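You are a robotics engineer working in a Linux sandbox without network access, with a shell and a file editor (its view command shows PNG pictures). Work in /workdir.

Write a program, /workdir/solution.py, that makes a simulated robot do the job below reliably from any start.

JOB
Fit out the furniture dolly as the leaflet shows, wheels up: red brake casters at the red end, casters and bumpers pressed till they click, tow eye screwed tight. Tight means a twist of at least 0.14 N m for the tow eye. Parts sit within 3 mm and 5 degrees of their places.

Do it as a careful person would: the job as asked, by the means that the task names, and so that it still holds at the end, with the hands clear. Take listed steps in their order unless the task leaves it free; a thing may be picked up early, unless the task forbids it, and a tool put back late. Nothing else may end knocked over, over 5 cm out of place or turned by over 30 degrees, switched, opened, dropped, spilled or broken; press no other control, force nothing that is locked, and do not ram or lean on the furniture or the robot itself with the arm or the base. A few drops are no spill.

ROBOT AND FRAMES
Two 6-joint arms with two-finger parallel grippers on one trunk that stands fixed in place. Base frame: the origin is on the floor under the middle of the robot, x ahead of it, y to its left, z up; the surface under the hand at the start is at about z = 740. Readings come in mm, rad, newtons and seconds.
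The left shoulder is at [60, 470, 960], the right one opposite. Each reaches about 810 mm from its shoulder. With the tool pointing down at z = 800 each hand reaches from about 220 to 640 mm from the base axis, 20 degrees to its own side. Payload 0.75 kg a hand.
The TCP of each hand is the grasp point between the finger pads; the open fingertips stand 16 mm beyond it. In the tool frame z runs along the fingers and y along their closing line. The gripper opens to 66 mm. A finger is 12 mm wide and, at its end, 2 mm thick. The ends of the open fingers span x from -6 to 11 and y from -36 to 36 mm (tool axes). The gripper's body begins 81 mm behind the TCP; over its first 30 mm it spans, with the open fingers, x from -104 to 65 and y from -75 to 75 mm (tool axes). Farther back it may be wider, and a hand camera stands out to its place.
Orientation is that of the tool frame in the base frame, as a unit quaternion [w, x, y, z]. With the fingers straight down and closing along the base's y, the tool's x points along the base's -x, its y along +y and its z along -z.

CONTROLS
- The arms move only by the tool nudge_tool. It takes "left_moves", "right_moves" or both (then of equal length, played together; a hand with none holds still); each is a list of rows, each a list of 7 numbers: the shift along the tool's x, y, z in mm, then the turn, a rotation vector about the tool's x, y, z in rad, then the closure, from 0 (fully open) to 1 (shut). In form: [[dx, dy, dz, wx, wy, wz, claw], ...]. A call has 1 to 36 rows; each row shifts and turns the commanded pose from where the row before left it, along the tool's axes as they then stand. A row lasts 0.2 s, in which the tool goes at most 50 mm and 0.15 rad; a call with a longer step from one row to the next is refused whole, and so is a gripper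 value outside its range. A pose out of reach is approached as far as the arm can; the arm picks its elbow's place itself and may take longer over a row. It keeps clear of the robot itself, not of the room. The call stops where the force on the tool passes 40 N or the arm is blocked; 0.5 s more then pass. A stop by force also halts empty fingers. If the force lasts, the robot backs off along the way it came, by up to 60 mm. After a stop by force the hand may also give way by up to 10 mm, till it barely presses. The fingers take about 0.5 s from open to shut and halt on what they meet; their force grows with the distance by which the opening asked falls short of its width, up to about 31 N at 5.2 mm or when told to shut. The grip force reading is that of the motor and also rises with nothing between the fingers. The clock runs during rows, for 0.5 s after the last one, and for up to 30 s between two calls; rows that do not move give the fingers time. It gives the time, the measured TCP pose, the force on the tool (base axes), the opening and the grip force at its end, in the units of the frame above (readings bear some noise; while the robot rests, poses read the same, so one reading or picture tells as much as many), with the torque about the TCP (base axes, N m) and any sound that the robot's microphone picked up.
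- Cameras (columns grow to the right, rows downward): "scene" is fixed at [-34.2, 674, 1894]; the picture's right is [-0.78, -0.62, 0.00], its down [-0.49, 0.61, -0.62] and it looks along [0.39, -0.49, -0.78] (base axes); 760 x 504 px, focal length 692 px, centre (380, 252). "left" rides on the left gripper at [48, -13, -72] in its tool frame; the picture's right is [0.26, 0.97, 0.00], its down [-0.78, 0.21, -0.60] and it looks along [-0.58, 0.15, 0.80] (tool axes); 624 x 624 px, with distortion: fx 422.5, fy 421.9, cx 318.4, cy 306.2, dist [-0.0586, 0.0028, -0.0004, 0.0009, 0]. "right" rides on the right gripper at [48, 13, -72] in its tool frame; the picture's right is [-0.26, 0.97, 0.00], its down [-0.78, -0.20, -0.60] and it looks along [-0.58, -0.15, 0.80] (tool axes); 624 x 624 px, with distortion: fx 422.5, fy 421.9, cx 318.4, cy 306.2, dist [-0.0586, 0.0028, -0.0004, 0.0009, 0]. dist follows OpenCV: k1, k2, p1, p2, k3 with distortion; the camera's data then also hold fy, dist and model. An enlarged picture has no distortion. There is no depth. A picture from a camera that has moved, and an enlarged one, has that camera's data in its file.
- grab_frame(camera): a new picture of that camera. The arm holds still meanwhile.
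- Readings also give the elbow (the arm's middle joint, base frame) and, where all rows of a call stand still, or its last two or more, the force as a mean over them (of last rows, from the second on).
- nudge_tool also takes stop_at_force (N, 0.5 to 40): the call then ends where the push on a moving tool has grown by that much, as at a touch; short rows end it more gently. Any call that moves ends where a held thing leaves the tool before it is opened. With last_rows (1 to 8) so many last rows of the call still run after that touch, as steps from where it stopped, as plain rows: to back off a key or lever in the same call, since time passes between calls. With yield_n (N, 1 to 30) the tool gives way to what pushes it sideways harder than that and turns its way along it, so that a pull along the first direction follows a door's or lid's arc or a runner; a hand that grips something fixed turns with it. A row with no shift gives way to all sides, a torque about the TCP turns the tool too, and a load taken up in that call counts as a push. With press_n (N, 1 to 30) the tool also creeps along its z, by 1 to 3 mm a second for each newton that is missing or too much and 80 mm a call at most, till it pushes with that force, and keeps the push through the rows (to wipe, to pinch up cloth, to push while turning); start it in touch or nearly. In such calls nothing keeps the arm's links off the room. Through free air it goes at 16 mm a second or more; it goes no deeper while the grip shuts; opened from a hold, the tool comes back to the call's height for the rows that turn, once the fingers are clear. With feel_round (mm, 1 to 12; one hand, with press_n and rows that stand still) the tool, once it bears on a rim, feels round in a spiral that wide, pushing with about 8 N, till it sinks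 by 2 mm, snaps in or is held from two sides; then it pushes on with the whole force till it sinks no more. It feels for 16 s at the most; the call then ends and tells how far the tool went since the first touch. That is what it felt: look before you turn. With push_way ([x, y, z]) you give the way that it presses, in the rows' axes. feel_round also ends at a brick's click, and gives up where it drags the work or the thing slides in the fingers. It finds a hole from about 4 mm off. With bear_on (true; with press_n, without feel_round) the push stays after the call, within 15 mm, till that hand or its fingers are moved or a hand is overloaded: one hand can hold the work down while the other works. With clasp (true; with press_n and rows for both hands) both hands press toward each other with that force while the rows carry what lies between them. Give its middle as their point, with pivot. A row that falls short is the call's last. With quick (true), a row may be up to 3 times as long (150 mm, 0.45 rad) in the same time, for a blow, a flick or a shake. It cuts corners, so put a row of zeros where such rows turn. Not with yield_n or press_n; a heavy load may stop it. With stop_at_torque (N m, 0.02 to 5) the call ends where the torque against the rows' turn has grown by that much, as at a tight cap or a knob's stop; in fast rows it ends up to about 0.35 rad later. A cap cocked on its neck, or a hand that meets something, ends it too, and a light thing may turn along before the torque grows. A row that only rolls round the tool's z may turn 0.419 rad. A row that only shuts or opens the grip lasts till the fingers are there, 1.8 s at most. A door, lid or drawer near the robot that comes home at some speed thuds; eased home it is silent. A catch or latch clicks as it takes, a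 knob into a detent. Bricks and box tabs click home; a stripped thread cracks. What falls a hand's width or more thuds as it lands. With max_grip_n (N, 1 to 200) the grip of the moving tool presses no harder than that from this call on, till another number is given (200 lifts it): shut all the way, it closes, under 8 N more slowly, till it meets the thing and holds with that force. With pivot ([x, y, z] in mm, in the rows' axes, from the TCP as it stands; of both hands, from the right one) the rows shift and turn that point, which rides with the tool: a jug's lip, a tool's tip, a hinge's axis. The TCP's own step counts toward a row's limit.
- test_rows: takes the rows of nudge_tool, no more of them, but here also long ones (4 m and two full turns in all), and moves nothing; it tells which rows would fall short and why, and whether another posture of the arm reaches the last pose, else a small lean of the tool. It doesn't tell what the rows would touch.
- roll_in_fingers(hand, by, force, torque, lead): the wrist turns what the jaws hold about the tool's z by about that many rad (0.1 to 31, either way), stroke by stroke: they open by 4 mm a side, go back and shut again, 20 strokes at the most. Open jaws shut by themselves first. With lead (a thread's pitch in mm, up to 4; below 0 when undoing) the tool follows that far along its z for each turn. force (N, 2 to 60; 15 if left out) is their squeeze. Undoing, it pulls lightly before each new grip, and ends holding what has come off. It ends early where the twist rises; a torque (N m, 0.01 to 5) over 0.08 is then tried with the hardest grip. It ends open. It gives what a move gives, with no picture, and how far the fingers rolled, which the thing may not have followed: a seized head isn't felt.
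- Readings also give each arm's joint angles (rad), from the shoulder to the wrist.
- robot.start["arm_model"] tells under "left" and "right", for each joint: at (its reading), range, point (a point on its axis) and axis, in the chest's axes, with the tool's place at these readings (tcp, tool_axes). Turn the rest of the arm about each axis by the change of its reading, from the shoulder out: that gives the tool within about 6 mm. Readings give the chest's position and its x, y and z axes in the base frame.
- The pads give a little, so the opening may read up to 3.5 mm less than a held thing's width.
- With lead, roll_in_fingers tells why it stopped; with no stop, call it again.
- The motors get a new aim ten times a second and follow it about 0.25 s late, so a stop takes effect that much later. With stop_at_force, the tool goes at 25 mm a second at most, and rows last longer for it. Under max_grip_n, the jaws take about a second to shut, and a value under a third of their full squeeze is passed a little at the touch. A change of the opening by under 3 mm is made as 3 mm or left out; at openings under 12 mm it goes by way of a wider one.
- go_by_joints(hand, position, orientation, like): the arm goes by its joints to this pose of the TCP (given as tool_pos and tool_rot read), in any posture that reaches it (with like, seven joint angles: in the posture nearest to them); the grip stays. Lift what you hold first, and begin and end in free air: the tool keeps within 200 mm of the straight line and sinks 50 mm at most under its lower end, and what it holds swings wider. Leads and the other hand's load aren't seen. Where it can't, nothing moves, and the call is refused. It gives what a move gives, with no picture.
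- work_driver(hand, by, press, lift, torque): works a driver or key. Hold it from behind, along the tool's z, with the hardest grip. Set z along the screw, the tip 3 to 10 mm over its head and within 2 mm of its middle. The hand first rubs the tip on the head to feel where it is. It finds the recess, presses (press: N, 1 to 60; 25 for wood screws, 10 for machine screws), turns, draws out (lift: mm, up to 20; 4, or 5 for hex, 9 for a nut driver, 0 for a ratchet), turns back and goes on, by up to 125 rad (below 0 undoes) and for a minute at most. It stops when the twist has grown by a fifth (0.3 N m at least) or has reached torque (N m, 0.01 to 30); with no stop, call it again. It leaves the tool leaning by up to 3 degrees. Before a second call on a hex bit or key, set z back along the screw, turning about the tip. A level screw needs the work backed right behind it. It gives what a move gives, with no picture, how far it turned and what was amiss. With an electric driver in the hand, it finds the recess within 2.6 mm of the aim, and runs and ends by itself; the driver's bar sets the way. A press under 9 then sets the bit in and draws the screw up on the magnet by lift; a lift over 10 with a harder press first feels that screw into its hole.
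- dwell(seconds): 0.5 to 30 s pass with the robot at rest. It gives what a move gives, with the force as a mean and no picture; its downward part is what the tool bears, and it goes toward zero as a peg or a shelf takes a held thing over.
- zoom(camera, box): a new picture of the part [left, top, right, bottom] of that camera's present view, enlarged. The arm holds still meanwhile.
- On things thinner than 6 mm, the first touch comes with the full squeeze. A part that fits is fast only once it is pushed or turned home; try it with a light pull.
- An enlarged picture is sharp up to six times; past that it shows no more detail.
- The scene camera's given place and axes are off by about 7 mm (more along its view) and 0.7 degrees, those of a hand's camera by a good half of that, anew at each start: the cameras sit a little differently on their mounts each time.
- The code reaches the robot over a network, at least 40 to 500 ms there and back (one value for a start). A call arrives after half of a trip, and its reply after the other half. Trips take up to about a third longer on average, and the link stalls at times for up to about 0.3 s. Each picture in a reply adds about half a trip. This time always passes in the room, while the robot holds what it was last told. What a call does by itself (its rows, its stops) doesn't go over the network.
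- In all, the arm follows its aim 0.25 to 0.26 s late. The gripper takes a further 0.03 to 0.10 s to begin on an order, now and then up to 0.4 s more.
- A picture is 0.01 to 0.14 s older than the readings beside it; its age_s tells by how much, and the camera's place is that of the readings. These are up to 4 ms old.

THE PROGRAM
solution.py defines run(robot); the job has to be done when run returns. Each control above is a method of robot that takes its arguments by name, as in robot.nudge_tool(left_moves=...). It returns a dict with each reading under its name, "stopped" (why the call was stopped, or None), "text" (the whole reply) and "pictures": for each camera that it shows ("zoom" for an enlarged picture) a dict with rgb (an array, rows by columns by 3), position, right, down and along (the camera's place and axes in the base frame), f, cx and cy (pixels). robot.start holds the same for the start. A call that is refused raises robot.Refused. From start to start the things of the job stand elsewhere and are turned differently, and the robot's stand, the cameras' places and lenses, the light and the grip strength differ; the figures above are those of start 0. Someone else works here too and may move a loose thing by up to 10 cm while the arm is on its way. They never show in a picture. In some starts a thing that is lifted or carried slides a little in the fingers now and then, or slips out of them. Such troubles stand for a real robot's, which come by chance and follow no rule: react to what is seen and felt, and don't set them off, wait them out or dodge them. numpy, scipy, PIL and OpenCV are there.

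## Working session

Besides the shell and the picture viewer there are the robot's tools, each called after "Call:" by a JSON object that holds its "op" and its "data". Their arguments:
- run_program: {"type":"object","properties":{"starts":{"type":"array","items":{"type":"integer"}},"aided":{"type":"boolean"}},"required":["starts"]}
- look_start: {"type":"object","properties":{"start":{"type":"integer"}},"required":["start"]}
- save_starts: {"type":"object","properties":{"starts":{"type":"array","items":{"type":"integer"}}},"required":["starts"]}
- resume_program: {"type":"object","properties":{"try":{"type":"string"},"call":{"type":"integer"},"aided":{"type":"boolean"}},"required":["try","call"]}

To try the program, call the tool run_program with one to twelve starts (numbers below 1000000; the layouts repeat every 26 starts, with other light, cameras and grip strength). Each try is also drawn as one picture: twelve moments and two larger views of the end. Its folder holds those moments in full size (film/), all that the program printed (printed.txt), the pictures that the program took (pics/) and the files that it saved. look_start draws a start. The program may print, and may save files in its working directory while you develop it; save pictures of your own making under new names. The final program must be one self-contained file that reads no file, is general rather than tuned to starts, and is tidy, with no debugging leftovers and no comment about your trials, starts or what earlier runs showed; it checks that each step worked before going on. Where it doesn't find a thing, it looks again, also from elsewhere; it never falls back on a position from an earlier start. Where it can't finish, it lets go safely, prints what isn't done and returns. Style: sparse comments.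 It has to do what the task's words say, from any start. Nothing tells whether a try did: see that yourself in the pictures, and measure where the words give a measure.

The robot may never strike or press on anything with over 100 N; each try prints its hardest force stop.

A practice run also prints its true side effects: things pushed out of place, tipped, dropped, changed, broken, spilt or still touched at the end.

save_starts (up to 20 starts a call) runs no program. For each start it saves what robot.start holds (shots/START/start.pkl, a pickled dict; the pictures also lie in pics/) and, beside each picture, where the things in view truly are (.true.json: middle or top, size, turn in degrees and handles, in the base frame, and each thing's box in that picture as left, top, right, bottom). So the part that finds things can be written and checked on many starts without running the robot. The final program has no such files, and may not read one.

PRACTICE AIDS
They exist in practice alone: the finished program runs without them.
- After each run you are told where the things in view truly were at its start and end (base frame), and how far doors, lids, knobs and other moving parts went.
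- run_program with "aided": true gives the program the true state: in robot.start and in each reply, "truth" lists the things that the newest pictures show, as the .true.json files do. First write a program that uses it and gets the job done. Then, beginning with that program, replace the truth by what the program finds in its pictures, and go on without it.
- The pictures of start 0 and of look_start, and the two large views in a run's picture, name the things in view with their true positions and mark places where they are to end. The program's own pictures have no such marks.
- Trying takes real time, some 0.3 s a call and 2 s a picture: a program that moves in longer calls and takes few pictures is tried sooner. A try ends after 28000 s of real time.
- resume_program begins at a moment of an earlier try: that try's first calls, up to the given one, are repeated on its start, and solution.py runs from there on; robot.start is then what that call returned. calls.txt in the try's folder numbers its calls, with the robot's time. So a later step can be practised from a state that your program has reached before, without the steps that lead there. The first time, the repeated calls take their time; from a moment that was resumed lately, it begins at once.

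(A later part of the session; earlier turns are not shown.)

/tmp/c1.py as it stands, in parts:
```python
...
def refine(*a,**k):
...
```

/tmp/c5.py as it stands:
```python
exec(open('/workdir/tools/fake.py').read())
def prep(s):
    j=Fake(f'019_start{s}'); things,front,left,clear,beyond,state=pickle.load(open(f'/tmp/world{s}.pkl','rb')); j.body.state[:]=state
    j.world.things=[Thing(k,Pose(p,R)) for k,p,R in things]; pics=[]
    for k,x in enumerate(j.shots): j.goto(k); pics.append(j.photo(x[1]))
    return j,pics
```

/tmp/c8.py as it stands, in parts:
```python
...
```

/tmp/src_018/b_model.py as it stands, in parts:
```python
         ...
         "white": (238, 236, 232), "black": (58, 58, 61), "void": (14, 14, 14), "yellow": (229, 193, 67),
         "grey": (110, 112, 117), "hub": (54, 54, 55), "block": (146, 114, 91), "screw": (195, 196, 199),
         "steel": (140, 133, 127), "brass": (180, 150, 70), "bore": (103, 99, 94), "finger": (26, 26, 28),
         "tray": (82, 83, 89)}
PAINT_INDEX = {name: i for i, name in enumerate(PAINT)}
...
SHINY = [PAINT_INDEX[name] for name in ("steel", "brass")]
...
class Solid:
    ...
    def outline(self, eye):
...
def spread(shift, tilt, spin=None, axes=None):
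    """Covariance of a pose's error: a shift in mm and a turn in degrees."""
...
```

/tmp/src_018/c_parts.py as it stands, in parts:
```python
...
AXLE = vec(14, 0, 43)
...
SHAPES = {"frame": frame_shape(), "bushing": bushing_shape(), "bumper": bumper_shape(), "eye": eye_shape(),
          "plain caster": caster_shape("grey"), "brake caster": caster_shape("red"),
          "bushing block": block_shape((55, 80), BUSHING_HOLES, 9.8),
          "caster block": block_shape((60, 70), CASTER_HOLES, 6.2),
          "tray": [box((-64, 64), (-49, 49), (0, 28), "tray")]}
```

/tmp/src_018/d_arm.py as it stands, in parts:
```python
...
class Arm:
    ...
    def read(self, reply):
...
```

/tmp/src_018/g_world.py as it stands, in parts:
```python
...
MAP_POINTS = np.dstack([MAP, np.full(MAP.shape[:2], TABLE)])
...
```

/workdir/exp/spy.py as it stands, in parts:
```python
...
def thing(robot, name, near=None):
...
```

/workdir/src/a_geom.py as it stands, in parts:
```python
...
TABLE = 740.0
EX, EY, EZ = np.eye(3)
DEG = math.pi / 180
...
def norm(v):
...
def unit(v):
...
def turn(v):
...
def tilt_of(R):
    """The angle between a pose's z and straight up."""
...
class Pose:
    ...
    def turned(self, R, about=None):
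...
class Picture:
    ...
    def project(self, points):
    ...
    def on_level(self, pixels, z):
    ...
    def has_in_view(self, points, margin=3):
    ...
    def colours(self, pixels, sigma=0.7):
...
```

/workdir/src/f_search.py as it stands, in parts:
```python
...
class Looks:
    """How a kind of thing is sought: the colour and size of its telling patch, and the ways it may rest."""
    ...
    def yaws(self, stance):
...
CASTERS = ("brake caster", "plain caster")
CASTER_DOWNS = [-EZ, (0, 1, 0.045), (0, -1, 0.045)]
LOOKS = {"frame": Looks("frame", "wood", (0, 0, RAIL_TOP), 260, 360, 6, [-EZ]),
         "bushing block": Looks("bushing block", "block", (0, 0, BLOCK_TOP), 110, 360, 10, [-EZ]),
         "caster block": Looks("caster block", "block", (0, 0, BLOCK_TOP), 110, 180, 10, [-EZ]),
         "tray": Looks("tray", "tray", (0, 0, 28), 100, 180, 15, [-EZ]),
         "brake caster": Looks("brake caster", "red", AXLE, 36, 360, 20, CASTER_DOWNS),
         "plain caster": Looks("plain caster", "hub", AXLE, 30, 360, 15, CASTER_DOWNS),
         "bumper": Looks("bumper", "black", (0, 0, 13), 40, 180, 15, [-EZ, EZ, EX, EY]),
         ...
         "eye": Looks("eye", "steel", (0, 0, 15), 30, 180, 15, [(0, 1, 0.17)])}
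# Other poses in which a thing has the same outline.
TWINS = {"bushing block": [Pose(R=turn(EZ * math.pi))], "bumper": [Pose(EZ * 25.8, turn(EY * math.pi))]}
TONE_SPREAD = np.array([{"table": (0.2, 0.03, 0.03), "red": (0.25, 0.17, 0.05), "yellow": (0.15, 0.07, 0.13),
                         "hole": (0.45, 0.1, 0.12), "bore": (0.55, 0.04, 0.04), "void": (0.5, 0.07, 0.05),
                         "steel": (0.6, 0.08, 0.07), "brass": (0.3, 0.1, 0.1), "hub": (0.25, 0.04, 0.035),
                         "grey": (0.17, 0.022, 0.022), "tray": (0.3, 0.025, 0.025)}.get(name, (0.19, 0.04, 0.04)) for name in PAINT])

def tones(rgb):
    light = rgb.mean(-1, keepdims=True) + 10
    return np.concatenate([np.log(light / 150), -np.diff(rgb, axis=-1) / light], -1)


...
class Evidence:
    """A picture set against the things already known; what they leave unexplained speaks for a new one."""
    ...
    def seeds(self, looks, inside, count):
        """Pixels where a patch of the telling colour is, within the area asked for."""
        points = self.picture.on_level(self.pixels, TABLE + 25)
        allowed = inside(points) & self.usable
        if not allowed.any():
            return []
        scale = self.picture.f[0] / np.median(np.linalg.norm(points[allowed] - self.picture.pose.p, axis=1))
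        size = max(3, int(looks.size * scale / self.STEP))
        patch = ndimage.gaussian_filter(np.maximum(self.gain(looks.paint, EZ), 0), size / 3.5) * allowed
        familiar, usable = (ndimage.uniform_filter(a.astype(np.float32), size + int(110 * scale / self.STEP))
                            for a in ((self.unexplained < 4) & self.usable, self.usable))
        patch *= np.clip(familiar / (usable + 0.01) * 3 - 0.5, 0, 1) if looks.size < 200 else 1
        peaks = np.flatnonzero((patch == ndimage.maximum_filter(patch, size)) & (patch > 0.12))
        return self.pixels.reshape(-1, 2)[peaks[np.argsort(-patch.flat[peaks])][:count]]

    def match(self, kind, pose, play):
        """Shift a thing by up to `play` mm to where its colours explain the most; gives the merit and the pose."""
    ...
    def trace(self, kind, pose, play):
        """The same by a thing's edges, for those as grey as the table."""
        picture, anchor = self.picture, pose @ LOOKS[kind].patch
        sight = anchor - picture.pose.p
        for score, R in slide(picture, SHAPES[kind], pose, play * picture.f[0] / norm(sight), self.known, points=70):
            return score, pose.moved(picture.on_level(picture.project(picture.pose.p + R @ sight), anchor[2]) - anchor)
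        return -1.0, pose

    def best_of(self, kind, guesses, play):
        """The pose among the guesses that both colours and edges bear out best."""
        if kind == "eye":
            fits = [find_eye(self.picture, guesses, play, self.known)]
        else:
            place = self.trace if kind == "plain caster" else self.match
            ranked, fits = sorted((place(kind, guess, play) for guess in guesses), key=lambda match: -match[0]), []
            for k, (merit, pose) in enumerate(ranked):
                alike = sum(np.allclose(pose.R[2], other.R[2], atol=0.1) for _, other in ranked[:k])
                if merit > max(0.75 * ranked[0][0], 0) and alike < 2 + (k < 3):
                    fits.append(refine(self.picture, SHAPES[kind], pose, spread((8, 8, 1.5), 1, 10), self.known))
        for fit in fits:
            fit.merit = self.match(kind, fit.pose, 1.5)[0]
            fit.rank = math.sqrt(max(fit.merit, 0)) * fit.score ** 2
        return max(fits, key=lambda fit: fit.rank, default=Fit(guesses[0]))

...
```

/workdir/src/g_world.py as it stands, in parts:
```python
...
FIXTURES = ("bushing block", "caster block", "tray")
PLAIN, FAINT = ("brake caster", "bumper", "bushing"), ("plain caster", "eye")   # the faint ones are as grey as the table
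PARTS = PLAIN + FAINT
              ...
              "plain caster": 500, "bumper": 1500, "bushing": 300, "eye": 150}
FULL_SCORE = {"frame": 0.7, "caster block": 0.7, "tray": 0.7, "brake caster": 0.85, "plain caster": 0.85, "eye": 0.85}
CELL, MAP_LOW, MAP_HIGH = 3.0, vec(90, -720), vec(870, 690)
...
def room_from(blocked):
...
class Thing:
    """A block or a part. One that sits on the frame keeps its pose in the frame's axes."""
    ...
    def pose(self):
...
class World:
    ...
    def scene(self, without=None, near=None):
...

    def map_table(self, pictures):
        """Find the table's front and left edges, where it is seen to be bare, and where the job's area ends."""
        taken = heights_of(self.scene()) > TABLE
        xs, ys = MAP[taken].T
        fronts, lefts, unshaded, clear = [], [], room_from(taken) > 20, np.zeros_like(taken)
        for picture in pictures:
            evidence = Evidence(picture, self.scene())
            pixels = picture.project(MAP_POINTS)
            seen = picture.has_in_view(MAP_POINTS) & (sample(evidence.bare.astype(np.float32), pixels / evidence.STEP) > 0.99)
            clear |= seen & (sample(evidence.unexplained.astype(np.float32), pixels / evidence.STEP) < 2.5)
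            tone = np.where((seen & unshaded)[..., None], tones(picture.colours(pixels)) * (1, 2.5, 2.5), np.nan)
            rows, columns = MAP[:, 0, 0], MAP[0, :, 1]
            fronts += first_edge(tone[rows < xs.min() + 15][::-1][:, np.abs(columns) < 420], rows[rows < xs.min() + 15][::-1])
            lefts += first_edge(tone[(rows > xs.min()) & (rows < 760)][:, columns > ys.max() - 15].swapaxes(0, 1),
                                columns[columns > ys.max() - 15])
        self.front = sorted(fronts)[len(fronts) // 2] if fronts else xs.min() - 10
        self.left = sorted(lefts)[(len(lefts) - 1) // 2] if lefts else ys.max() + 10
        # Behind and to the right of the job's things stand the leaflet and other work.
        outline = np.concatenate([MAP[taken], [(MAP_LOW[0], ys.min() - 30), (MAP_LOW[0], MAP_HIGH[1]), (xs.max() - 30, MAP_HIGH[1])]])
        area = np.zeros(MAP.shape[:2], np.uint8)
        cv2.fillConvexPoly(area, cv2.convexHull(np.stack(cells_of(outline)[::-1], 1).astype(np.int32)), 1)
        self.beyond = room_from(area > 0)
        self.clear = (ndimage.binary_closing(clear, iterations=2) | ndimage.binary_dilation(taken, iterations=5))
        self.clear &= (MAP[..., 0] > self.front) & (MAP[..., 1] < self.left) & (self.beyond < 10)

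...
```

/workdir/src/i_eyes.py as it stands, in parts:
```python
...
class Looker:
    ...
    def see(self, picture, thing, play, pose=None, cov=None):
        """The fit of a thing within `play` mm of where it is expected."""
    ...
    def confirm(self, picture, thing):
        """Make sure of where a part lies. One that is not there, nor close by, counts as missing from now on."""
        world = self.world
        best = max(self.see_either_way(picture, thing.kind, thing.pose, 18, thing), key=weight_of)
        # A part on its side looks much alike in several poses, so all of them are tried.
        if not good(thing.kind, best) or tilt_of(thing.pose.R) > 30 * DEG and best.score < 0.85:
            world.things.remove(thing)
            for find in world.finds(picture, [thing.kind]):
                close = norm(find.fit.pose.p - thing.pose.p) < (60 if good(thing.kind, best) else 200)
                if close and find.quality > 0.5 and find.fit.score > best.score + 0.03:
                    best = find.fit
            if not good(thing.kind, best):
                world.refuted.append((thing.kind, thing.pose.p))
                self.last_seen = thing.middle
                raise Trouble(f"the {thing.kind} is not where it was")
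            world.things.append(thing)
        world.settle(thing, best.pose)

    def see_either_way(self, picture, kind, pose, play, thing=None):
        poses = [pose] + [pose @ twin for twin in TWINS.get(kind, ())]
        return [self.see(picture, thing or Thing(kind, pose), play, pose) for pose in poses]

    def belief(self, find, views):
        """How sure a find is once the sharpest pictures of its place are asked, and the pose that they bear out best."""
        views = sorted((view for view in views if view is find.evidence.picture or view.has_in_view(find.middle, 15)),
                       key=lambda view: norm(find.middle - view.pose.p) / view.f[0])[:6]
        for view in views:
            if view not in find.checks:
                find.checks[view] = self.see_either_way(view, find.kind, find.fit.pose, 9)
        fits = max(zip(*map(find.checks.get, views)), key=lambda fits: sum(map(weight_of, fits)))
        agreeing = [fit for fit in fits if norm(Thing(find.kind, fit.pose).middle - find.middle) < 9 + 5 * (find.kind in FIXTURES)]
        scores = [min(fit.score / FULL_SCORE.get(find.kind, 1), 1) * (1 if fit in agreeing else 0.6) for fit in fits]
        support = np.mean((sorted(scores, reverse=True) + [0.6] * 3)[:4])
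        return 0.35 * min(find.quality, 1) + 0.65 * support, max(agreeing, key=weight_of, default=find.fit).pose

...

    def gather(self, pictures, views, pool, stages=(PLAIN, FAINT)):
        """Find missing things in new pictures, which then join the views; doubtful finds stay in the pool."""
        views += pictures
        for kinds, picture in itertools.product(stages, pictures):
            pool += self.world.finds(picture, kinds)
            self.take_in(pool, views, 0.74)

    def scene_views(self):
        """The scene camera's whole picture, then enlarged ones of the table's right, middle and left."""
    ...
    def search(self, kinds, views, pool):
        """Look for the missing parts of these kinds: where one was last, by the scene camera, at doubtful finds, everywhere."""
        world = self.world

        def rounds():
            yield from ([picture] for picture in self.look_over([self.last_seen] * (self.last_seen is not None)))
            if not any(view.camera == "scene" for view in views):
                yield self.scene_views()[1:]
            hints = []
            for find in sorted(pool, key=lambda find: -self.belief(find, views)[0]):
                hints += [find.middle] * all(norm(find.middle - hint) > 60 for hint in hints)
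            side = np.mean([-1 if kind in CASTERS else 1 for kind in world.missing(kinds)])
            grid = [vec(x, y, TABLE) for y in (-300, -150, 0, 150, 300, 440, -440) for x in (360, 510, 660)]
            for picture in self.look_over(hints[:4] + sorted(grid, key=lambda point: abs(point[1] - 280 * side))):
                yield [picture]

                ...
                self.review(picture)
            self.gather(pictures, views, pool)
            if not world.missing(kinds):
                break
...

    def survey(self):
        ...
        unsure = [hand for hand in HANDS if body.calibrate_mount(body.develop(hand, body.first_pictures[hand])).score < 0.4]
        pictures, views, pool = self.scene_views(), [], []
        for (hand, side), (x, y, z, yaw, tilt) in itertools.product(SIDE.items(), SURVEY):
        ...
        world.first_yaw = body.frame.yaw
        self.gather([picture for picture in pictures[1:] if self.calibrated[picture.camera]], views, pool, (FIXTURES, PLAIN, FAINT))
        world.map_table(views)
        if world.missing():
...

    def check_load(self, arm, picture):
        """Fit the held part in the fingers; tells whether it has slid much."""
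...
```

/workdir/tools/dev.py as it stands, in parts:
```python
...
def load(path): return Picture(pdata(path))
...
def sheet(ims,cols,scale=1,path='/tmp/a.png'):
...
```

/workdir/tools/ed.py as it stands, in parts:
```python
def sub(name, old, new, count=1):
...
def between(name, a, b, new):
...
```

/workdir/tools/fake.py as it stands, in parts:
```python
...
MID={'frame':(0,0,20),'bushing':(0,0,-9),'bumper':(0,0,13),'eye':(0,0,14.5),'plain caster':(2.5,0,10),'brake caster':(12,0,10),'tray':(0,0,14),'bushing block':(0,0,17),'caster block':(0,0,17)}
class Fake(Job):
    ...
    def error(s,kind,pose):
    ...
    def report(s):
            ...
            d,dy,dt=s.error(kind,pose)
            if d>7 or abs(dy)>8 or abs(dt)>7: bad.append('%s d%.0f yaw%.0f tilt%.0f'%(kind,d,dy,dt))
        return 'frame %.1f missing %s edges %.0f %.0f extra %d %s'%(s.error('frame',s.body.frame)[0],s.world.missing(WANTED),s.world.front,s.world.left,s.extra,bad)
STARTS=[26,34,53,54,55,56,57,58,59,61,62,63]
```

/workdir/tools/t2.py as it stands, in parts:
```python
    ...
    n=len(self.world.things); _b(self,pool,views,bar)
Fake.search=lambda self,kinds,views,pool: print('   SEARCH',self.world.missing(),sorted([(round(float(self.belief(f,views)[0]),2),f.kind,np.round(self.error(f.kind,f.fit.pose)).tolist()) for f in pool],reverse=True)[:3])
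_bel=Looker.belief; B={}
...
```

```bash
cd /workdir; cat > /tmp/e2.py <<'E'
exec(open('/workdir/tools/ed.py').read())
sub('b_model.py','"grey": (110, 112, 117), "hub": (54, 54, 55)','"grey": (115, 117, 122), "hub": (68, 67, 69)')
sub('b_model.py','"tray": (82, 83, 89)','"tray": (93, 95, 100)')
sub('f_search.py','Looks("plain caster", "hub", AXLE, 30, 360, 15, CASTER_DOWNS)','Looks("plain caster", "steel", (9, 0, 30), 40, 360, 15, CASTER_DOWNS)')
sub('f_search.py','"hub": (0.25, 0.04, 0.035)','"hub": (0.3, 0.04, 0.035)')
sub('f_search.py','''        patch = ndimage.gaussian_filter(np.maximum(self.gain(looks.paint, EZ), 0), size / 3.5) * allowed
''','''        gain = np.maximum(self.gain(looks.paint, EZ), 0)
        if looks.paint in SHINY:           # steel takes any tone: all that stands out from the bare table may be it
            gain = np.clip(self.unexplained / 4 - 0.25, 0, 1) * self.usable * (0.35 + 0.65 * ndimage.binary_erosion(self.bare, iterations=3))
        patch = ndimage.gaussian_filter(gain, size / 3.5) * allowed
''')
between('f_search.py','# Other poses in which','TONE_SPREAD = ','')
sub('f_search.py','''def tones(rgb):''','''def look_alikes(kind, pose):
    """A pose, and the other in which the thing has much the same outline."""
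    if kind in CASTERS and tilt_of(pose.R) > 60 * DEG:
        return [pose, pose @ Pose().turned(turn(unit(AXLE - 10 * EZ) * math.pi), AXLE)]
    flips = {"bushing block": [Pose(R=turn(EZ * math.pi))], "bumper": [Pose(EZ * 25.8, turn(EY * math.pi))]}
    return [pose] + [pose @ flip for flip in flips.get(kind, ())]


def tones(rgb):''')
between('i_eyes.py','    def see_either_way(','    def belief(','')
sub('i_eyes.py','best = max(self.see_either_way(picture, thing.kind, thing.pose, 18, thing), key=weight_of)','best = max((self.see(picture, thing, 18, pose) for pose in look_alikes(thing.kind, thing.pose)), key=weight_of)')
sub('i_eyes.py','find.checks[view] = self.see_either_way(view, find.kind, find.fit.pose, 9)','find.checks[view] = [self.see(view, Thing(find.kind, pose), 9) for pose in look_alikes(find.kind, find.fit.pose)]')
sub('i_eyes.py','''        self.gather([picture for picture in pictures[1:] if self.calibrated[picture.camera]], views, pool, (FIXTURES, PLAIN, FAINT))
''','''        stages = (FIXTURES[:1], FIXTURES[1:], PLAIN, FAINT)
        self.gather([picture for picture in pictures[1:] if self.calibrated[picture.camera]], views, pool, stages)
''')
sub('g_world.py','"tray": 0.7, "brake','"tray": 0.8, "brake')
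E
python3 /tmp/e2.py; (python3 /tmp/c8.py 26 57 > /tmp/o1 2>&1 &  python3 /tmp/c8.py 62 63 > /tmp/o2 2>&1; wait); cat /tmp/o1 /tmp/o2
```

```text
26 t38 1:s22 | 2:s29 q0.21(0.43) [16, 27, 0] | 13:s20 q0.77(0.66) [7, -139, 0] | 14:s16 | 15:s16 q0.79(0.67) [4, 0, 0] | 18:s168 | 21:s20
57 t28 1:s45 q0.78(0.66) [5, -2, 0] | 13:s18 q0.85(0.72) [3, 11, 0] | 14:s21 q0.81(0.68) [1, 6, -1] | 15:s16 | 18:s249
62 t32 1:s368 | 11:s294 | 13:s14 q0.70(0.59) [9, -132, -1] | 14:s255 | 15:s14 | 18:s166
63 t34 1:s14 q0.64(0.55) [3, -138, 0] | 2:s460 | 11:s141 | 13:s114 | 15:s123 | 17:s17 | 19:s12 q0.85(0.72) [2, 0, 0]
```

```bash
cd /workdir; cat > /tmp/c11.py <<'E'
exec(open('/tmp/c5.py').read())
kind='plain caster'; looks=LOOKS[kind]; ims=[]
for s,ks in ((26,(14,)),(57,(15,)),(62,(15,14)),(63,(17,13,15))):
    j,pics=prep(s); w=j.world
    t=[t for t in j.T if t['kind']==kind and (t.get('tilt') or 0)>60][0]
    w.things=[th for th in w.things if not(th.kind==kind and norm(th.pose@MID[kind]-t['centre'])<25)]
    for k in ks:
        p=pics[k]; ev=Evidence(p,w.scene()); sds=ev.seeds(looks,w.inside,12); ds=[norm(p.on_level(x,TABLE+14)-t['centre']) for x in sds]
        print(s,k,'seeds',np.round(ds))
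        if min(ds)>30: continue
        seed=sds[np.argmin(ds)]; guesses=[]
        for stance in looks.stances:
            spot=p.on_level(seed,TABLE+(stance@looks.patch)[2]); guesses+=[Pose(spot,turn(EZ*yaw)@stance.R)@Pose(-looks.patch) for yaw in looks.yaws(stance)]
        r=sorted((ev.trace(kind,g,25) for g in guesses),key=lambda m:-m[0])
        for n,(m,pose) in enumerate(r):
            e=j.error(kind,pose)
            if n<3 or (e[0]<12 and abs(e[1])<16 and abs(e[2])<20):
                f=refine(p,SHAPES[kind],pose,spread((8,8,1.5),1,10),ev.known); print('   #%d %.2f'%(n,m),np.round(e),'-> %.2f'%f.score,np.round(j.error(kind,f.pose)),'merit %.0f'%ev.match(kind,f.pose,1.5)[0])
E
python3 /tmp/c11.py
```

```text
26 14 seeds [396.  16. 276. 225. 235. 131.  98. 235. 164. 259. 333.]
   #0 0.55 [ 25. -61. -93.] -> 0.49 [ 25. -61. -92.] merit -226
   #1 0.53 [ 32. 119. -93.] -> 0.38 [ 32. 118. -93.] merit -486
   #2 0.50 [ 26. -76. -93.] -> 0.48 [ 25. -72. -93.] merit -228
   #12 0.37 [ 9. -1. -0.] -> 0.39 [ 7.  3. -0.] merit 722
57 15 seeds [380. 304.  16. 143. 357. 101. 240. 320. 360. 147. 173.  76.]
   #0 0.53 [ 27. -33. -93.] -> 0.31 [ 27. -33. -93.] merit -723
   #1 0.49 [14. 12. -0.] -> 0.36 [14. 14. -0.] merit -327
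   #2 0.49 [ 17. 147.  -0.] -> 0.30 [ 15. 146.  -0.] merit -419
   #5 0.48 [ 6. 12. -0.] -> 0.67 [ 3. 11. -0.] merit 1014
   #30 0.39 [ 7. -3. -0.] -> 0.65 [ 5. -2. -0.] merit 940
62 15 seeds [357. 354.  14. 255. 340. 418. 324. 277. 234.  86. 146. 315.]
   #0 0.50 [34. 32. -0.] -> 0.25 [32. 34. -0.] merit -987
   #1 0.46 [43. 47. -0.] -> 0.26 [41. 49. -0.] merit -830
   #2 0.45 [  31. -118.   -0.] -> 0.28 [  33. -115.   -0.] merit -651
62 14 seeds [433. 391. 328. 255. 335. 314.  44.  20. 301. 114. 172. 139.]
   #0 0.49 [ 5.  2. -0.] -> 0.68 [ 4.  1. -0.] merit 82
   #1 0.47 [ 32. 137. -93.] -> 0.46 [ 32. 131. -93.] merit -540
   #2 0.46 [31. 47. -0.] -> 0.31 [31. 51. -0.] merit -1174
   #14 0.36 [  3. -13.  -0.] -> 0.52 [ 4. -8. -0.] merit -419
63 17 seeds [154. 137. 140.  17. 211. 290. 235. 217. 164. 227. 130.]
   #0 0.55 [ 31. -76. -93.] -> 0.39 [ 29. -65. -93.] merit -104
   #1 0.52 [ 37. -46. -93.] -> 0.40 [ 34. -55. -93.] merit -200
   #2 0.48 [ 51. -16. -93.] -> 0.18 [ 54. -15. -93.] merit -773
63 13 seeds [114. 389. 160. 203.   5.  24. 256. 241. 141.]
   #0 0.33 [ 39.  29. -93.] -> 0.16 [ 40.  27. -93.] merit -1699
   #1 0.33 [ 26. -91.  -0.] -> 0.23 [ 25. -89.  -0.] merit -3145
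   #2 0.32 [ 33.  44. -93.] -> 0.21 [ 31.  39. -93.] merit -1077
63 15 seeds [123. 452. 219. 386.  41. 292. 218. 152. 130. 235. 163. 240.]
```

```bash
cd /workdir; cat > /tmp/e3.py <<'E'
exec(open('/workdir/tools/ed.py').read())
sub('f_search.py','place = self.trace if kind == "plain caster" else self.match','place = self.trace if kind == "plain caster" and play < 10 else self.match')
sub('f_search.py','''        """The same by a thing's edges, for those as grey as the table."""''','''        """The same by a thing's edges, for a grey one whose place is known."""''')
E
python3 /tmp/e3.py; sed -i 's/j.world.things=\[Thing(k,Pose(p,R)) for k,p,R in things\]; pics=\[\]/j.world.things=[Thing(k,Pose(p,R)) for k,p,R in things]; pics=[]; w=j.world; w.front,w.left,w.beyond,w.leeway=front,left,beyond,130/' /tmp/c5.py; (python3 /tmp/c8.py 26 57 > /tmp/o1 2>&1 &  python3 /tmp/c8.py 62 63 > /tmp/o2 2>&1; wait); cat /tmp/o1 /tmp/o2
```

```text
26 t18 1:s22 | 2:s435 | 13:s20 q0.80(0.68) [7, -139, 0] | 14:s16 q0.63(0.54) [3, -2, 0] | 15:s16 q0.75(0.64) [8, -135, 0] | 18:s113 | 21:s20 q0.25(0.72) [4, -1, 0]
57 t13 1:s45 q0.78(0.66) [5, -2, 0] | 13:s18 q0.83(0.70) [4, 1, -1] | 14:s21 q0.78(0.67) [8, -8, -1] | 15:s16 q0.81(0.69) [3, 10, 0] | 18:s249
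62 t14 1:s368 | 11:s282 | 13:s14 q0.85(0.72) [5, 1, 0] | 14:s241 | 15:s14 q0.89(0.76) [4, 0, -1] | 18:s166
63 t16 1:s14 q0.77(0.66) [10, -15, 0] | 2:s460 | 11:s139 | 13:s114 | 15:s123 | 17:s17 q0.78(0.67) [3, 0, 0] | 19:s12 q0.85(0.72) [2, 1, 0]
```

```bash
cd /workdir; cat > /tmp/e4.py <<'E'
exec(open('/workdir/tools/ed.py').read())
sub('i_eyes.py','''    def gather(self, pictures, views, pool, stages=(PLAIN, FAINT)):
        """Find missing things in new pictures, which then join the views; doubtful finds stay in the pool."""
        views += pictures
''','''    def gather(self, pictures, views, pool, *stages):
        """Find missing things in pictures, some kinds after others, and check them in the views; doubtful finds stay in the pool."""
''')
sub('i_eyes.py','''            self.gather(pictures, views, pool)
''','''            views += pictures
            self.gather(pictures, views, pool, *([kind for kind in stage if kind in kinds] for stage in (PLAIN, FAINT)))
''')
between('i_eyes.py','        stages = (FIXTURES[:1]','    def check_load(','''        views, pool = [picture for picture in pictures[1:] if self.calibrated[picture.camera]], []
        self.gather(views, views, pool, FIXTURES[:1], FIXTURES[1:], PLAIN)
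        world.map_table(views, 130)
        self.gather(views, views, pool, FAINT)
        world.leeway = np.inf
        self.search(PARTS, views, pool)
        world.map_table(views, 70)

''')
sub('i_eyes.py','pictures, views, pool = self.scene_views(), [], []','pictures = self.scene_views()')
sub('g_world.py','''    def map_table(self, pictures):
        """Find the table's front and left edges, where it is seen to be bare, and where the job's area ends."""
''','''    def map_table(self, pictures, leeway):
        """Find the table's edges, where it is bare, and the job's area; parts are then sought up to `leeway` mm beyond that."""
''')
sub('g_world.py','''        self.beyond = room_from(area > 0)
''','''        self.beyond, self.leeway = room_from(area > 0), leeway
''')
E
python3 /tmp/e4.py; sed -i "s/^Fake.search=lambda self,kinds,views,pool: print/Fake.search=lambda self,kinds,views,pool: self.world.missing() and print/; s/if d>7 or abs(dy)>8/if d>10 and kind!='tray' or abs(dy)>8 and kind!='tray'/" tools/t2.py tools/fake.py
(python3 tools/t2.py 26 34 53 54 55 56 > /tmp/o1 2>&1 &  python3 tools/t2.py 57 58 59 61 62 63 > /tmp/o2 2>&1; wait); cat /tmp/o1 /tmp/o2 | cut -c1-220
```

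```text
   SEARCH ['plain caster'] [(0.72, 'plain caster', [3.0, -2.0, -0.0]), (0.67, 'plain caster', [211.0, 138.0, 93.0]), (0.64, 'plain caster', [4.0, -1.0, -0.0])]
26 cpu 120 frame 4.4 missing ['plain caster'] edges 292 386 extra 0 [] 
    lowest true [(0.62, 'brake caster'), (0.81, 'brake caster')] highest false [(0.58, 'plain caster', [7, -139, 0]), (0.67, 'plain caster', [209, 142, 92])]
34 cpu 71 frame 2.6 missing [] edges 238 442 extra 0 [] 
    lowest true [(0.74, 'bushing'), (0.81, 'caster block')] highest false [(0.61, 'eye', [534, 12, 1]), (0.65, 'eye', [463, 41, 1])]
53 cpu 105 frame 2.1 missing [] edges 248 392 extra 0 [] 
    lowest true [(0.77, 'eye'), (0.78, 'caster block')] highest false [(0.56, 'plain caster', [175, -40, 93]), (0.62, 'plain caster', [337, -89, 93])]
54 cpu 52 frame 1.5 missing [] edges 238 388 extra 0 [] 
    lowest true [(0.76, 'bushing'), (0.86, 'brake caster')] highest false [(0.51, 'bumper', [163, 53, 180]), (0.6, 'eye', [530, 50, 1])]
55 cpu 78 frame 2.6 missing [] edges 292 490 extra 0 [] 
    lowest true [(0.73, 'plain caster'), (0.88, 'caster block')] highest false [(0.62, 'eye', [531, 49, 1]), (0.63, 'plain caster', [364, 1, 92])]
56 cpu 64 frame 1.7 missing [] edges 248 388 extra 0 [] 
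    lowest true [(0.73, 'bushing'), (0.73, 'bushing')] highest false [(0.49, 'bushing block', [573, 122, 0]), (0.54, 'bushing block', [34, 90, 1])]
57 cpu 68 frame 3.9 missing [] edges 296 290 extra 0 [] 
    lowest true [(0.79, 'plain caster'), (0.86, 'brake caster')] highest false [(0.36, 'eye', [397, 60, 100]), (0.37, 'bushing', [332, 0, 79])]
58 cpu 57 frame 5.2 missing [] edges 290 494 extra 0 [] 
    lowest true [(0.71, 'caster block'), (0.74, 'caster block')] highest false [(0.36, 'bushing', [16, 0, 79]), (0.39, 'eye', [549, 19, 1])]
59 cpu 75 frame 2.3 missing [] edges 244 436 extra 0 [] 
    lowest true [(0.84, 'plain caster'), (0.85, 'plain caster')] highest false [(0.51, 'eye', [475, -57, 1]), (0.6, 'plain caster', [122, -133, 92])]
61 cpu 48 frame 5.6 missing [] edges 290 442 extra 0 [] 
    lowest true [(0.78, 'bushing'), (0.78, 'bushing')] highest false [(0.87, 'bushing', [9, 0, 0]), (0.88, 'bushing', [9, 0, 0])]
62 cpu 67 frame 4.2 missing [] edges 248 344 extra 0 [] 
    lowest true [(0.85, 'plain caster'), (0.92, 'brake caster')] highest false [(0.35, 'plain caster', [312, -167, 92]), (0.48, 'plain caster', [526, -178, 93])]
63 cpu 61 frame 2.0 missing [] edges 244 488 extra 0 ['plain caster d7 yaw-9 tilt-0'] 
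    lowest true [(0.74, 'plain caster'), (0.75, 'plain caster')] highest false [(0.48, 'eye', [633, -34, 101]), (0.6, 'eye', [519, 73, 2])]
```

```bash
cd /workdir; cat > /tmp/c12.py <<'E'
exec(open('/tmp/c5.py').read())
ims=[]
for s in STARTS:
    j,pics=prep(s); clear=pickle.load(open(f'/tmp/world{s}.pkl','rb'))[3]
    st=np.array([np.where(p.has_in_view(MAP_POINTS)[...,None],p.colours(p.project(MAP_POINTS)),np.nan) for p in pics[1:]])
    import warnings; warnings.simplefilter('ignore')
    m=np.clip(np.nan_to_num(np.nanmedian(st,0)),0,255).astype(np.uint8)
    m[clear&~ndimage.binary_erosion(clear)]=(0,255,0); ims.append(np.ascontiguousarray(m[::-1,::-1][20:]))
sheet(ims,3)
E
python3 /tmp/c12.py
```

```text
(no output)
```

View /tmp/a.png

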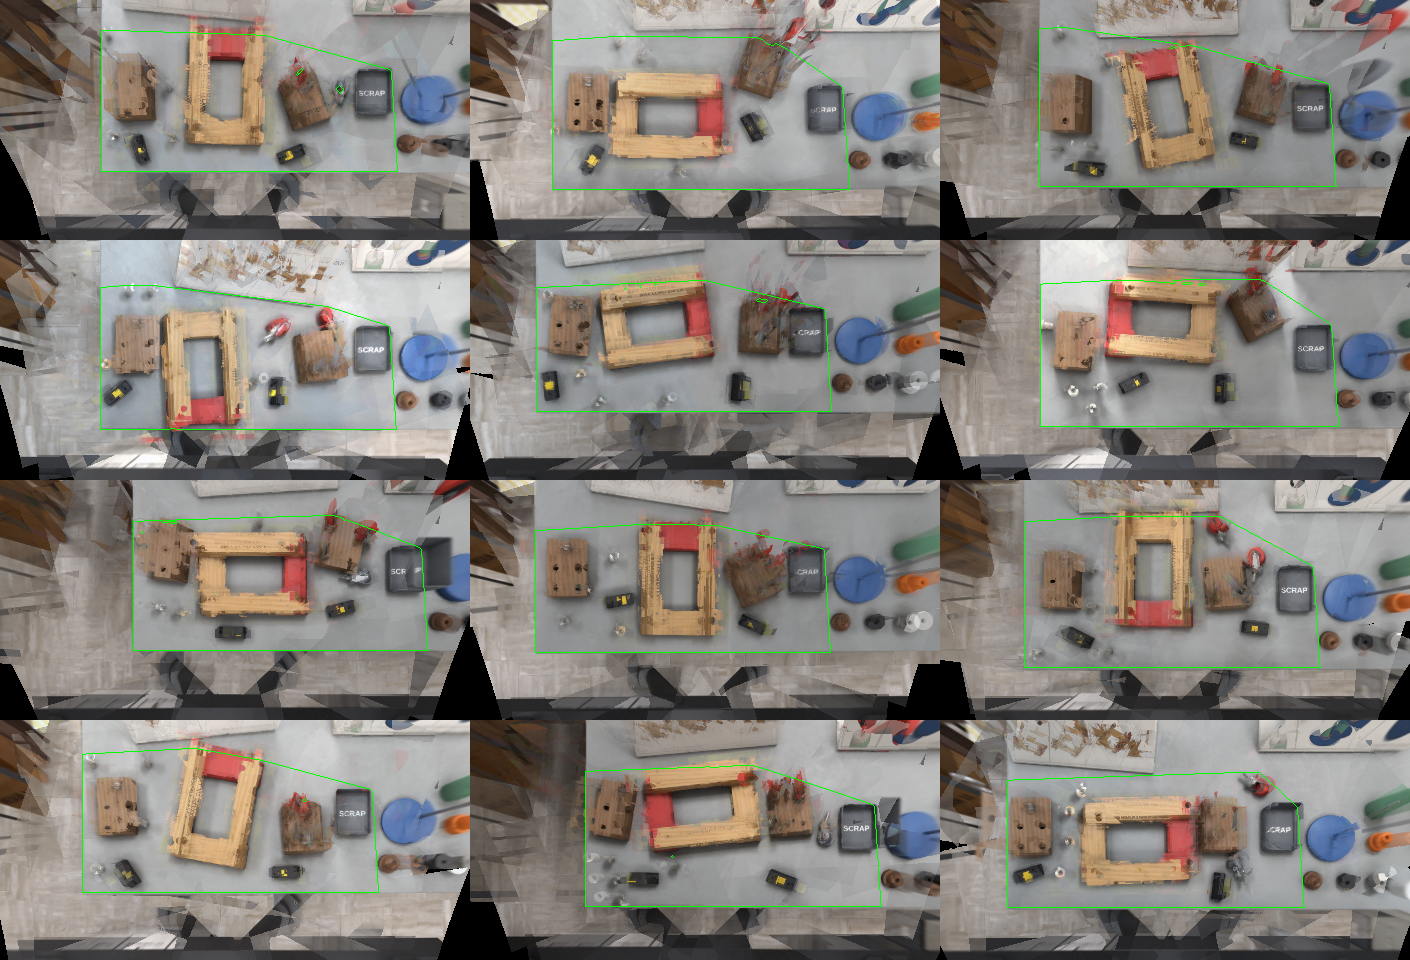

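```bash
cd /workdir
cp -r src /tmp/src_survey
for s in 29 30 32; do echo "== $s"; awk '/=== fill eye/{f=1} /=== fill bushing/{f=0} f' runs/018_start$s/trace.txt | grep -v "^ *[0-9]* *[0-9]* *\. \(frame\|bush\|bump\)" | awk '/tighten/{exit} {print}' | cut -c1-135 | tail -n 32; done
```

```text
== 29
  78  188  === fill eye cpu 67
  78  188  cheapest seat[0, -82] = (0.5 eye(597,379,34|87/1))
  78  188  take eye(597,379,34|87/1) True
  78  188   first  = (0.5 left grip-0)
  81  199   . eye 0.74/155 moved [ 0.9 -0.4  0.1] 2deg true[3, -4, 1]/0
  81  199   . eye 0.76/153 moved [-0.  -0.   0.1] 1deg true[3, -4, 1]/0
  81  199   first  = (0.5 left grip-0)
  83  202   . eye 0.68/257 moved [ 0.  -0.4  0.3] 1deg true[2, -3, 0]/0
  88  208   trim 4 [ 2.2 -0.9  3.6] -> [ 0.5  0.1 -1.7]
  89  209   grip [7.0]
  91  210  next left = (0.4 goal (467,119,41|178/0) None)
  91  210  screw_in L (467,119,41|178/0) seat[0, -82]
  91  210   approach L (467,119,41|118/0) 16.0
  96  219   lower to 16.0 f0: rad 0.3 tan 0.6 h 15.8 0.1deg F [ 2.3 -2.4  3.4] open 7.0
  97  221   lower to 16.0 f0: rad -1.5 tan 1.0 h 14.6 0.3deg F [ 3.  -2.6  2.4] open 7.0
  99  223   lower to 16.0 f0: rad -2.2 tan -0.5 h 14.4 0.4deg F [ 3.9 -3.8  2.5] open 7.0
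 100  224   lower to 16.0 f0: rad -2.8 tan 0.9 h 14.3 0.6deg F [ 4.6 -3.5  2.2] open 7.0
 101  227   lower to 4.1 f0: rad 0.4 tan -0.1 h 11.7 0.4deg F [-0.4  0.8 12.2] open 7.0
 102  228   lower to 5.7 f0: rad 0.8 tan -0.1 h 11.6 0.4deg F [ 0.4 -1.  11.5] open 7.0
 103  230   lower to 5.6 f2: rad 2.0 tan -0.1 h 10.8 0.7deg F [ 3.1 -4.  12.7] open 7.0
 106  233   lower to 15.8 f0: rad -2.0 tan 0.1 h 14.3 0.6deg F [-5.3  4.8  2.2] open 7.0
 107  235   lower to 15.8 f0: rad -1.5 tan 0.0 h 14.6 0.2deg F [ 2.2 -2.5  1.9] open 7.0
 108  237   lower to 4.1 f0: rad 0.7 tan 0.5 h 10.3 0.3deg F [ 0.7 -0.1  9. ] open 7.0
 109  238   lower to 4.8 f0: rad 1.6 tan -0.1 h 10.0 0.6deg F [ 4.1 -3.6  8.9] open 7.0
 110  240   lower to 4.8 f2: rad 1.2 tan -0.0 h 10.0 0.3deg F [-8.7  6.1  5.6] open 7.0
 111  245   turned: rad -0.3 tan -0.9 h 6.7 0.3deg F [-10.1   7.2   8.7] open 7.0
 112  250   turned: rad 2.7 tan -0.0 h 6.4 0.6deg F [-2.8  1.   6.2] open 7.0
== 30
  83  210    trim 0 [0.2 0.  0.8] -> [0.2 0.  0.8]
  89  221    trim 3 [1.8 1.3 0.4] -> [-0.1 -0.3  0.9]
  93  225    trim 3 [-1.2  0.  -3.2] -> [1.6 1.6 2.2]
  94  227    grip [54.9, 54.9]
 102  244  shift_frame = True
 102  244  === fill eye cpu 55
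 102  244  cheapest seat[0, -82] = (2.4 eye(556,280,34|86/1))
 102  244  take eye(556,280,34|86/1) True
 102  244   first  = (2.4 left grip-0)
 104  248   . eye 0.66/139 moved [ 1.   1.4 -0.1] 3deg true[-3, -3, 1]/0
 104  248   . eye 0.68/134 moved [ 0.  -0.  -0.1] 3deg true[-3, -3, 2]/0
 104  248   first  = (2.4 left grip-0)
 106  252   . eye 0.65/228 moved [-0.1  0.2 -0.3] 2deg true[-4, -4, 2]/0
 108  255   trim 1 [ 2.5 -0.9  1.8] -> [-1.  -0.   0.3]
 109  256   grip [7.1]
 111  258  next left = (2.3 goal (425,13,41|-57/0) None)
 111  258  screw_in L (425,13,41|-57/0) seat[0, -82]
 111  258   approach L (425,13,41|103/0) 16.0
 116  267   lower to 16.0 f0: rad 1.0 tan 1.0 h 17.3 0.1deg F [ 2.8 -3.7  3.5] open 7.1
 117  269   lower to 16.0 f0: rad -3.5 tan -0.6 h 10.6 0.3deg F [ 6.9 -7.5  2.6] open 7.1
 119  271   lower to 16.0 f0: rad -2.2 tan 0.3 h 16.1 0.3deg F [-11.8  13.4  -0.9] open 7.1
 120  273   lower to 16.0 f0: rad 1.4 tan -1.0 h 18.3 0.5deg F [ 0.9 -0.8  2.7] open 7.1
 121  276   lower to 4.0 f0: rad 1.6 tan 1.3 h 10.1 0.5deg F [-8.7 10.3  5.7] open 7.1
 122  277   lower to 4.1 f0: rad 1.5 tan 1.4 h 10.1 0.4deg F [-4.9  6.3  6.2] open 7.1
 123  278   lower to 4.1 f2: rad 2.3 tan 1.2 h 10.1 0.5deg F [-10.8  13.9   6.5] open 7.1
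 126  283   lower to 15.1 f0: rad 0.4 tan 1.2 h 14.6 0.2deg F [-0.4 -0.2  1.9] open 7.1
 127  285   lower to 15.1 f0: rad -1.1 tan -1.1 h 11.6 0.4deg F [-4.7  6.1  0.5] open 7.1
 128  287   lower to 3.1 f0: rad 0.4 tan -0.2 h 7.3 0.3deg F [ 5.1 -5.2  7.7] open 6.8
 129  288   lower to 4.1 f0: rad 0.5 tan -0.1 h 7.3 0.3deg F [  9.3 -11.2   9.7] open 6.8
 130  289   lower to 4.1 f2: rad 0.4 tan -0.3 h 7.3 0.1deg F [-10.   11.2   5.3] open 6.8
 131  294   turned: rad -0.1 tan 0.1 h 6.7 0.2deg F [ 5.8 -6.2 11.7] open 6.8
 132  300   turned: rad 0.3 tan 0.0 h 6.1 0.1deg F [ 0.1 -0.6  7.9] open 6.8
== 32
 123  289  === fill eye cpu 58
 123  289  cheapest seat[0, -82] = (2.8 eye(602,382,34|90/1))
 123  289  take eye(602,382,34|90/1) True
 123  289   first  = (2.8 left grip-0)
 125  296   . eye 0.77/136 moved [-0.5 -0.8 -0.1] 3deg true[-7, 4, 1]/0
 125  296   . eye 0.78/133 moved [ 0.1 -0.  -0. ] 4deg true[-6, 4, 1]/0
 125  296   first  = (2.8 left grip-0)
 127  300   . eye 0.84/228 moved [ 0.4 -0.2 -0.2] 1deg true[-7, 4, 1]/0
 129  302   trim 1 [ 3.2 -0.3  3.3] -> [0.3 0.6 0.7]
 130  304   grip [7.2]
 132  305  next left = (2.7 goal (438,5,41|112/0) None)
 132  305  screw_in L (438,5,41|112/0) seat[0, -82]
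 132  305   approach L (438,5,41|102/0) 16.0
 137  315   lower to 16.0 f0: rad -1.4 tan 0.7 h 13.5 0.5deg F [-9.2 10.9  0.4] open 7.2
 138  316   lower to 16.0 f0: rad 0.1 tan -0.2 h 13.8 0.2deg F [ 5.5 -6.3  1.8] open 7.2
 140  318   lower to 16.0 f0: rad -2.0 tan -1.2 h 11.8 0.4deg F [ 0.8 -0.4  3.4] open 7.2
 141  320   lower to 16.0 f0: rad -0.1 tan 0.4 h 15.8 0.2deg F [ 4.1 -5.4  1.9] open 7.2
 142  322   lower to 4.0 f0: rad 2.1 tan 0.1 h 10.2 0.6deg F [  8.9 -11.8  11.7] open 6.8
 143  324   lower to 4.2 f0: rad 0.6 tan 0.2 h 10.2 0.2deg F [-7.9 10.4  6.6] open 6.8
 144  325   lower to 4.2 f2: rad 1.3 tan 0.1 h 10.0 0.4deg F [  8.8 -10.3  14. ] open 6.8
 147  328   lower to 15.0 f0: rad 0.2 tan 0.5 h 16.6 0.4deg F [ 2.3 -3.3  3.1] open 6.8
 148  330   lower to 15.0 f0: rad -0.0 tan 0.3 h 15.5 0.0deg F [ 3.5 -3.9  2.9] open 6.8
 149  333   lower to 3.0 f0: rad 1.9 tan 0.4 h 9.5 0.5deg F [-1.5  1.4  8.4] open 6.8
 150  334   lower to 4.0 f0: rad 2.2 tan 0.1 h 9.3 0.4deg F [ 2.  -0.9  9.7] open 6.8
 151  335   lower to 4.0 f2: rad 2.2 tan -0.0 h 9.3 0.5deg F [-4.5  6.6  7.6] open 6.8
 152  340   turned: rad -3.1 tan 0.1 h 6.9 1.0deg F [-13.9  18.4  10.6] open 6.8
 153  346   turned: rad 3.1 tan 1.2 h 6.4 0.4deg F [-8.3 11.8  3.1] open 6.8
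```

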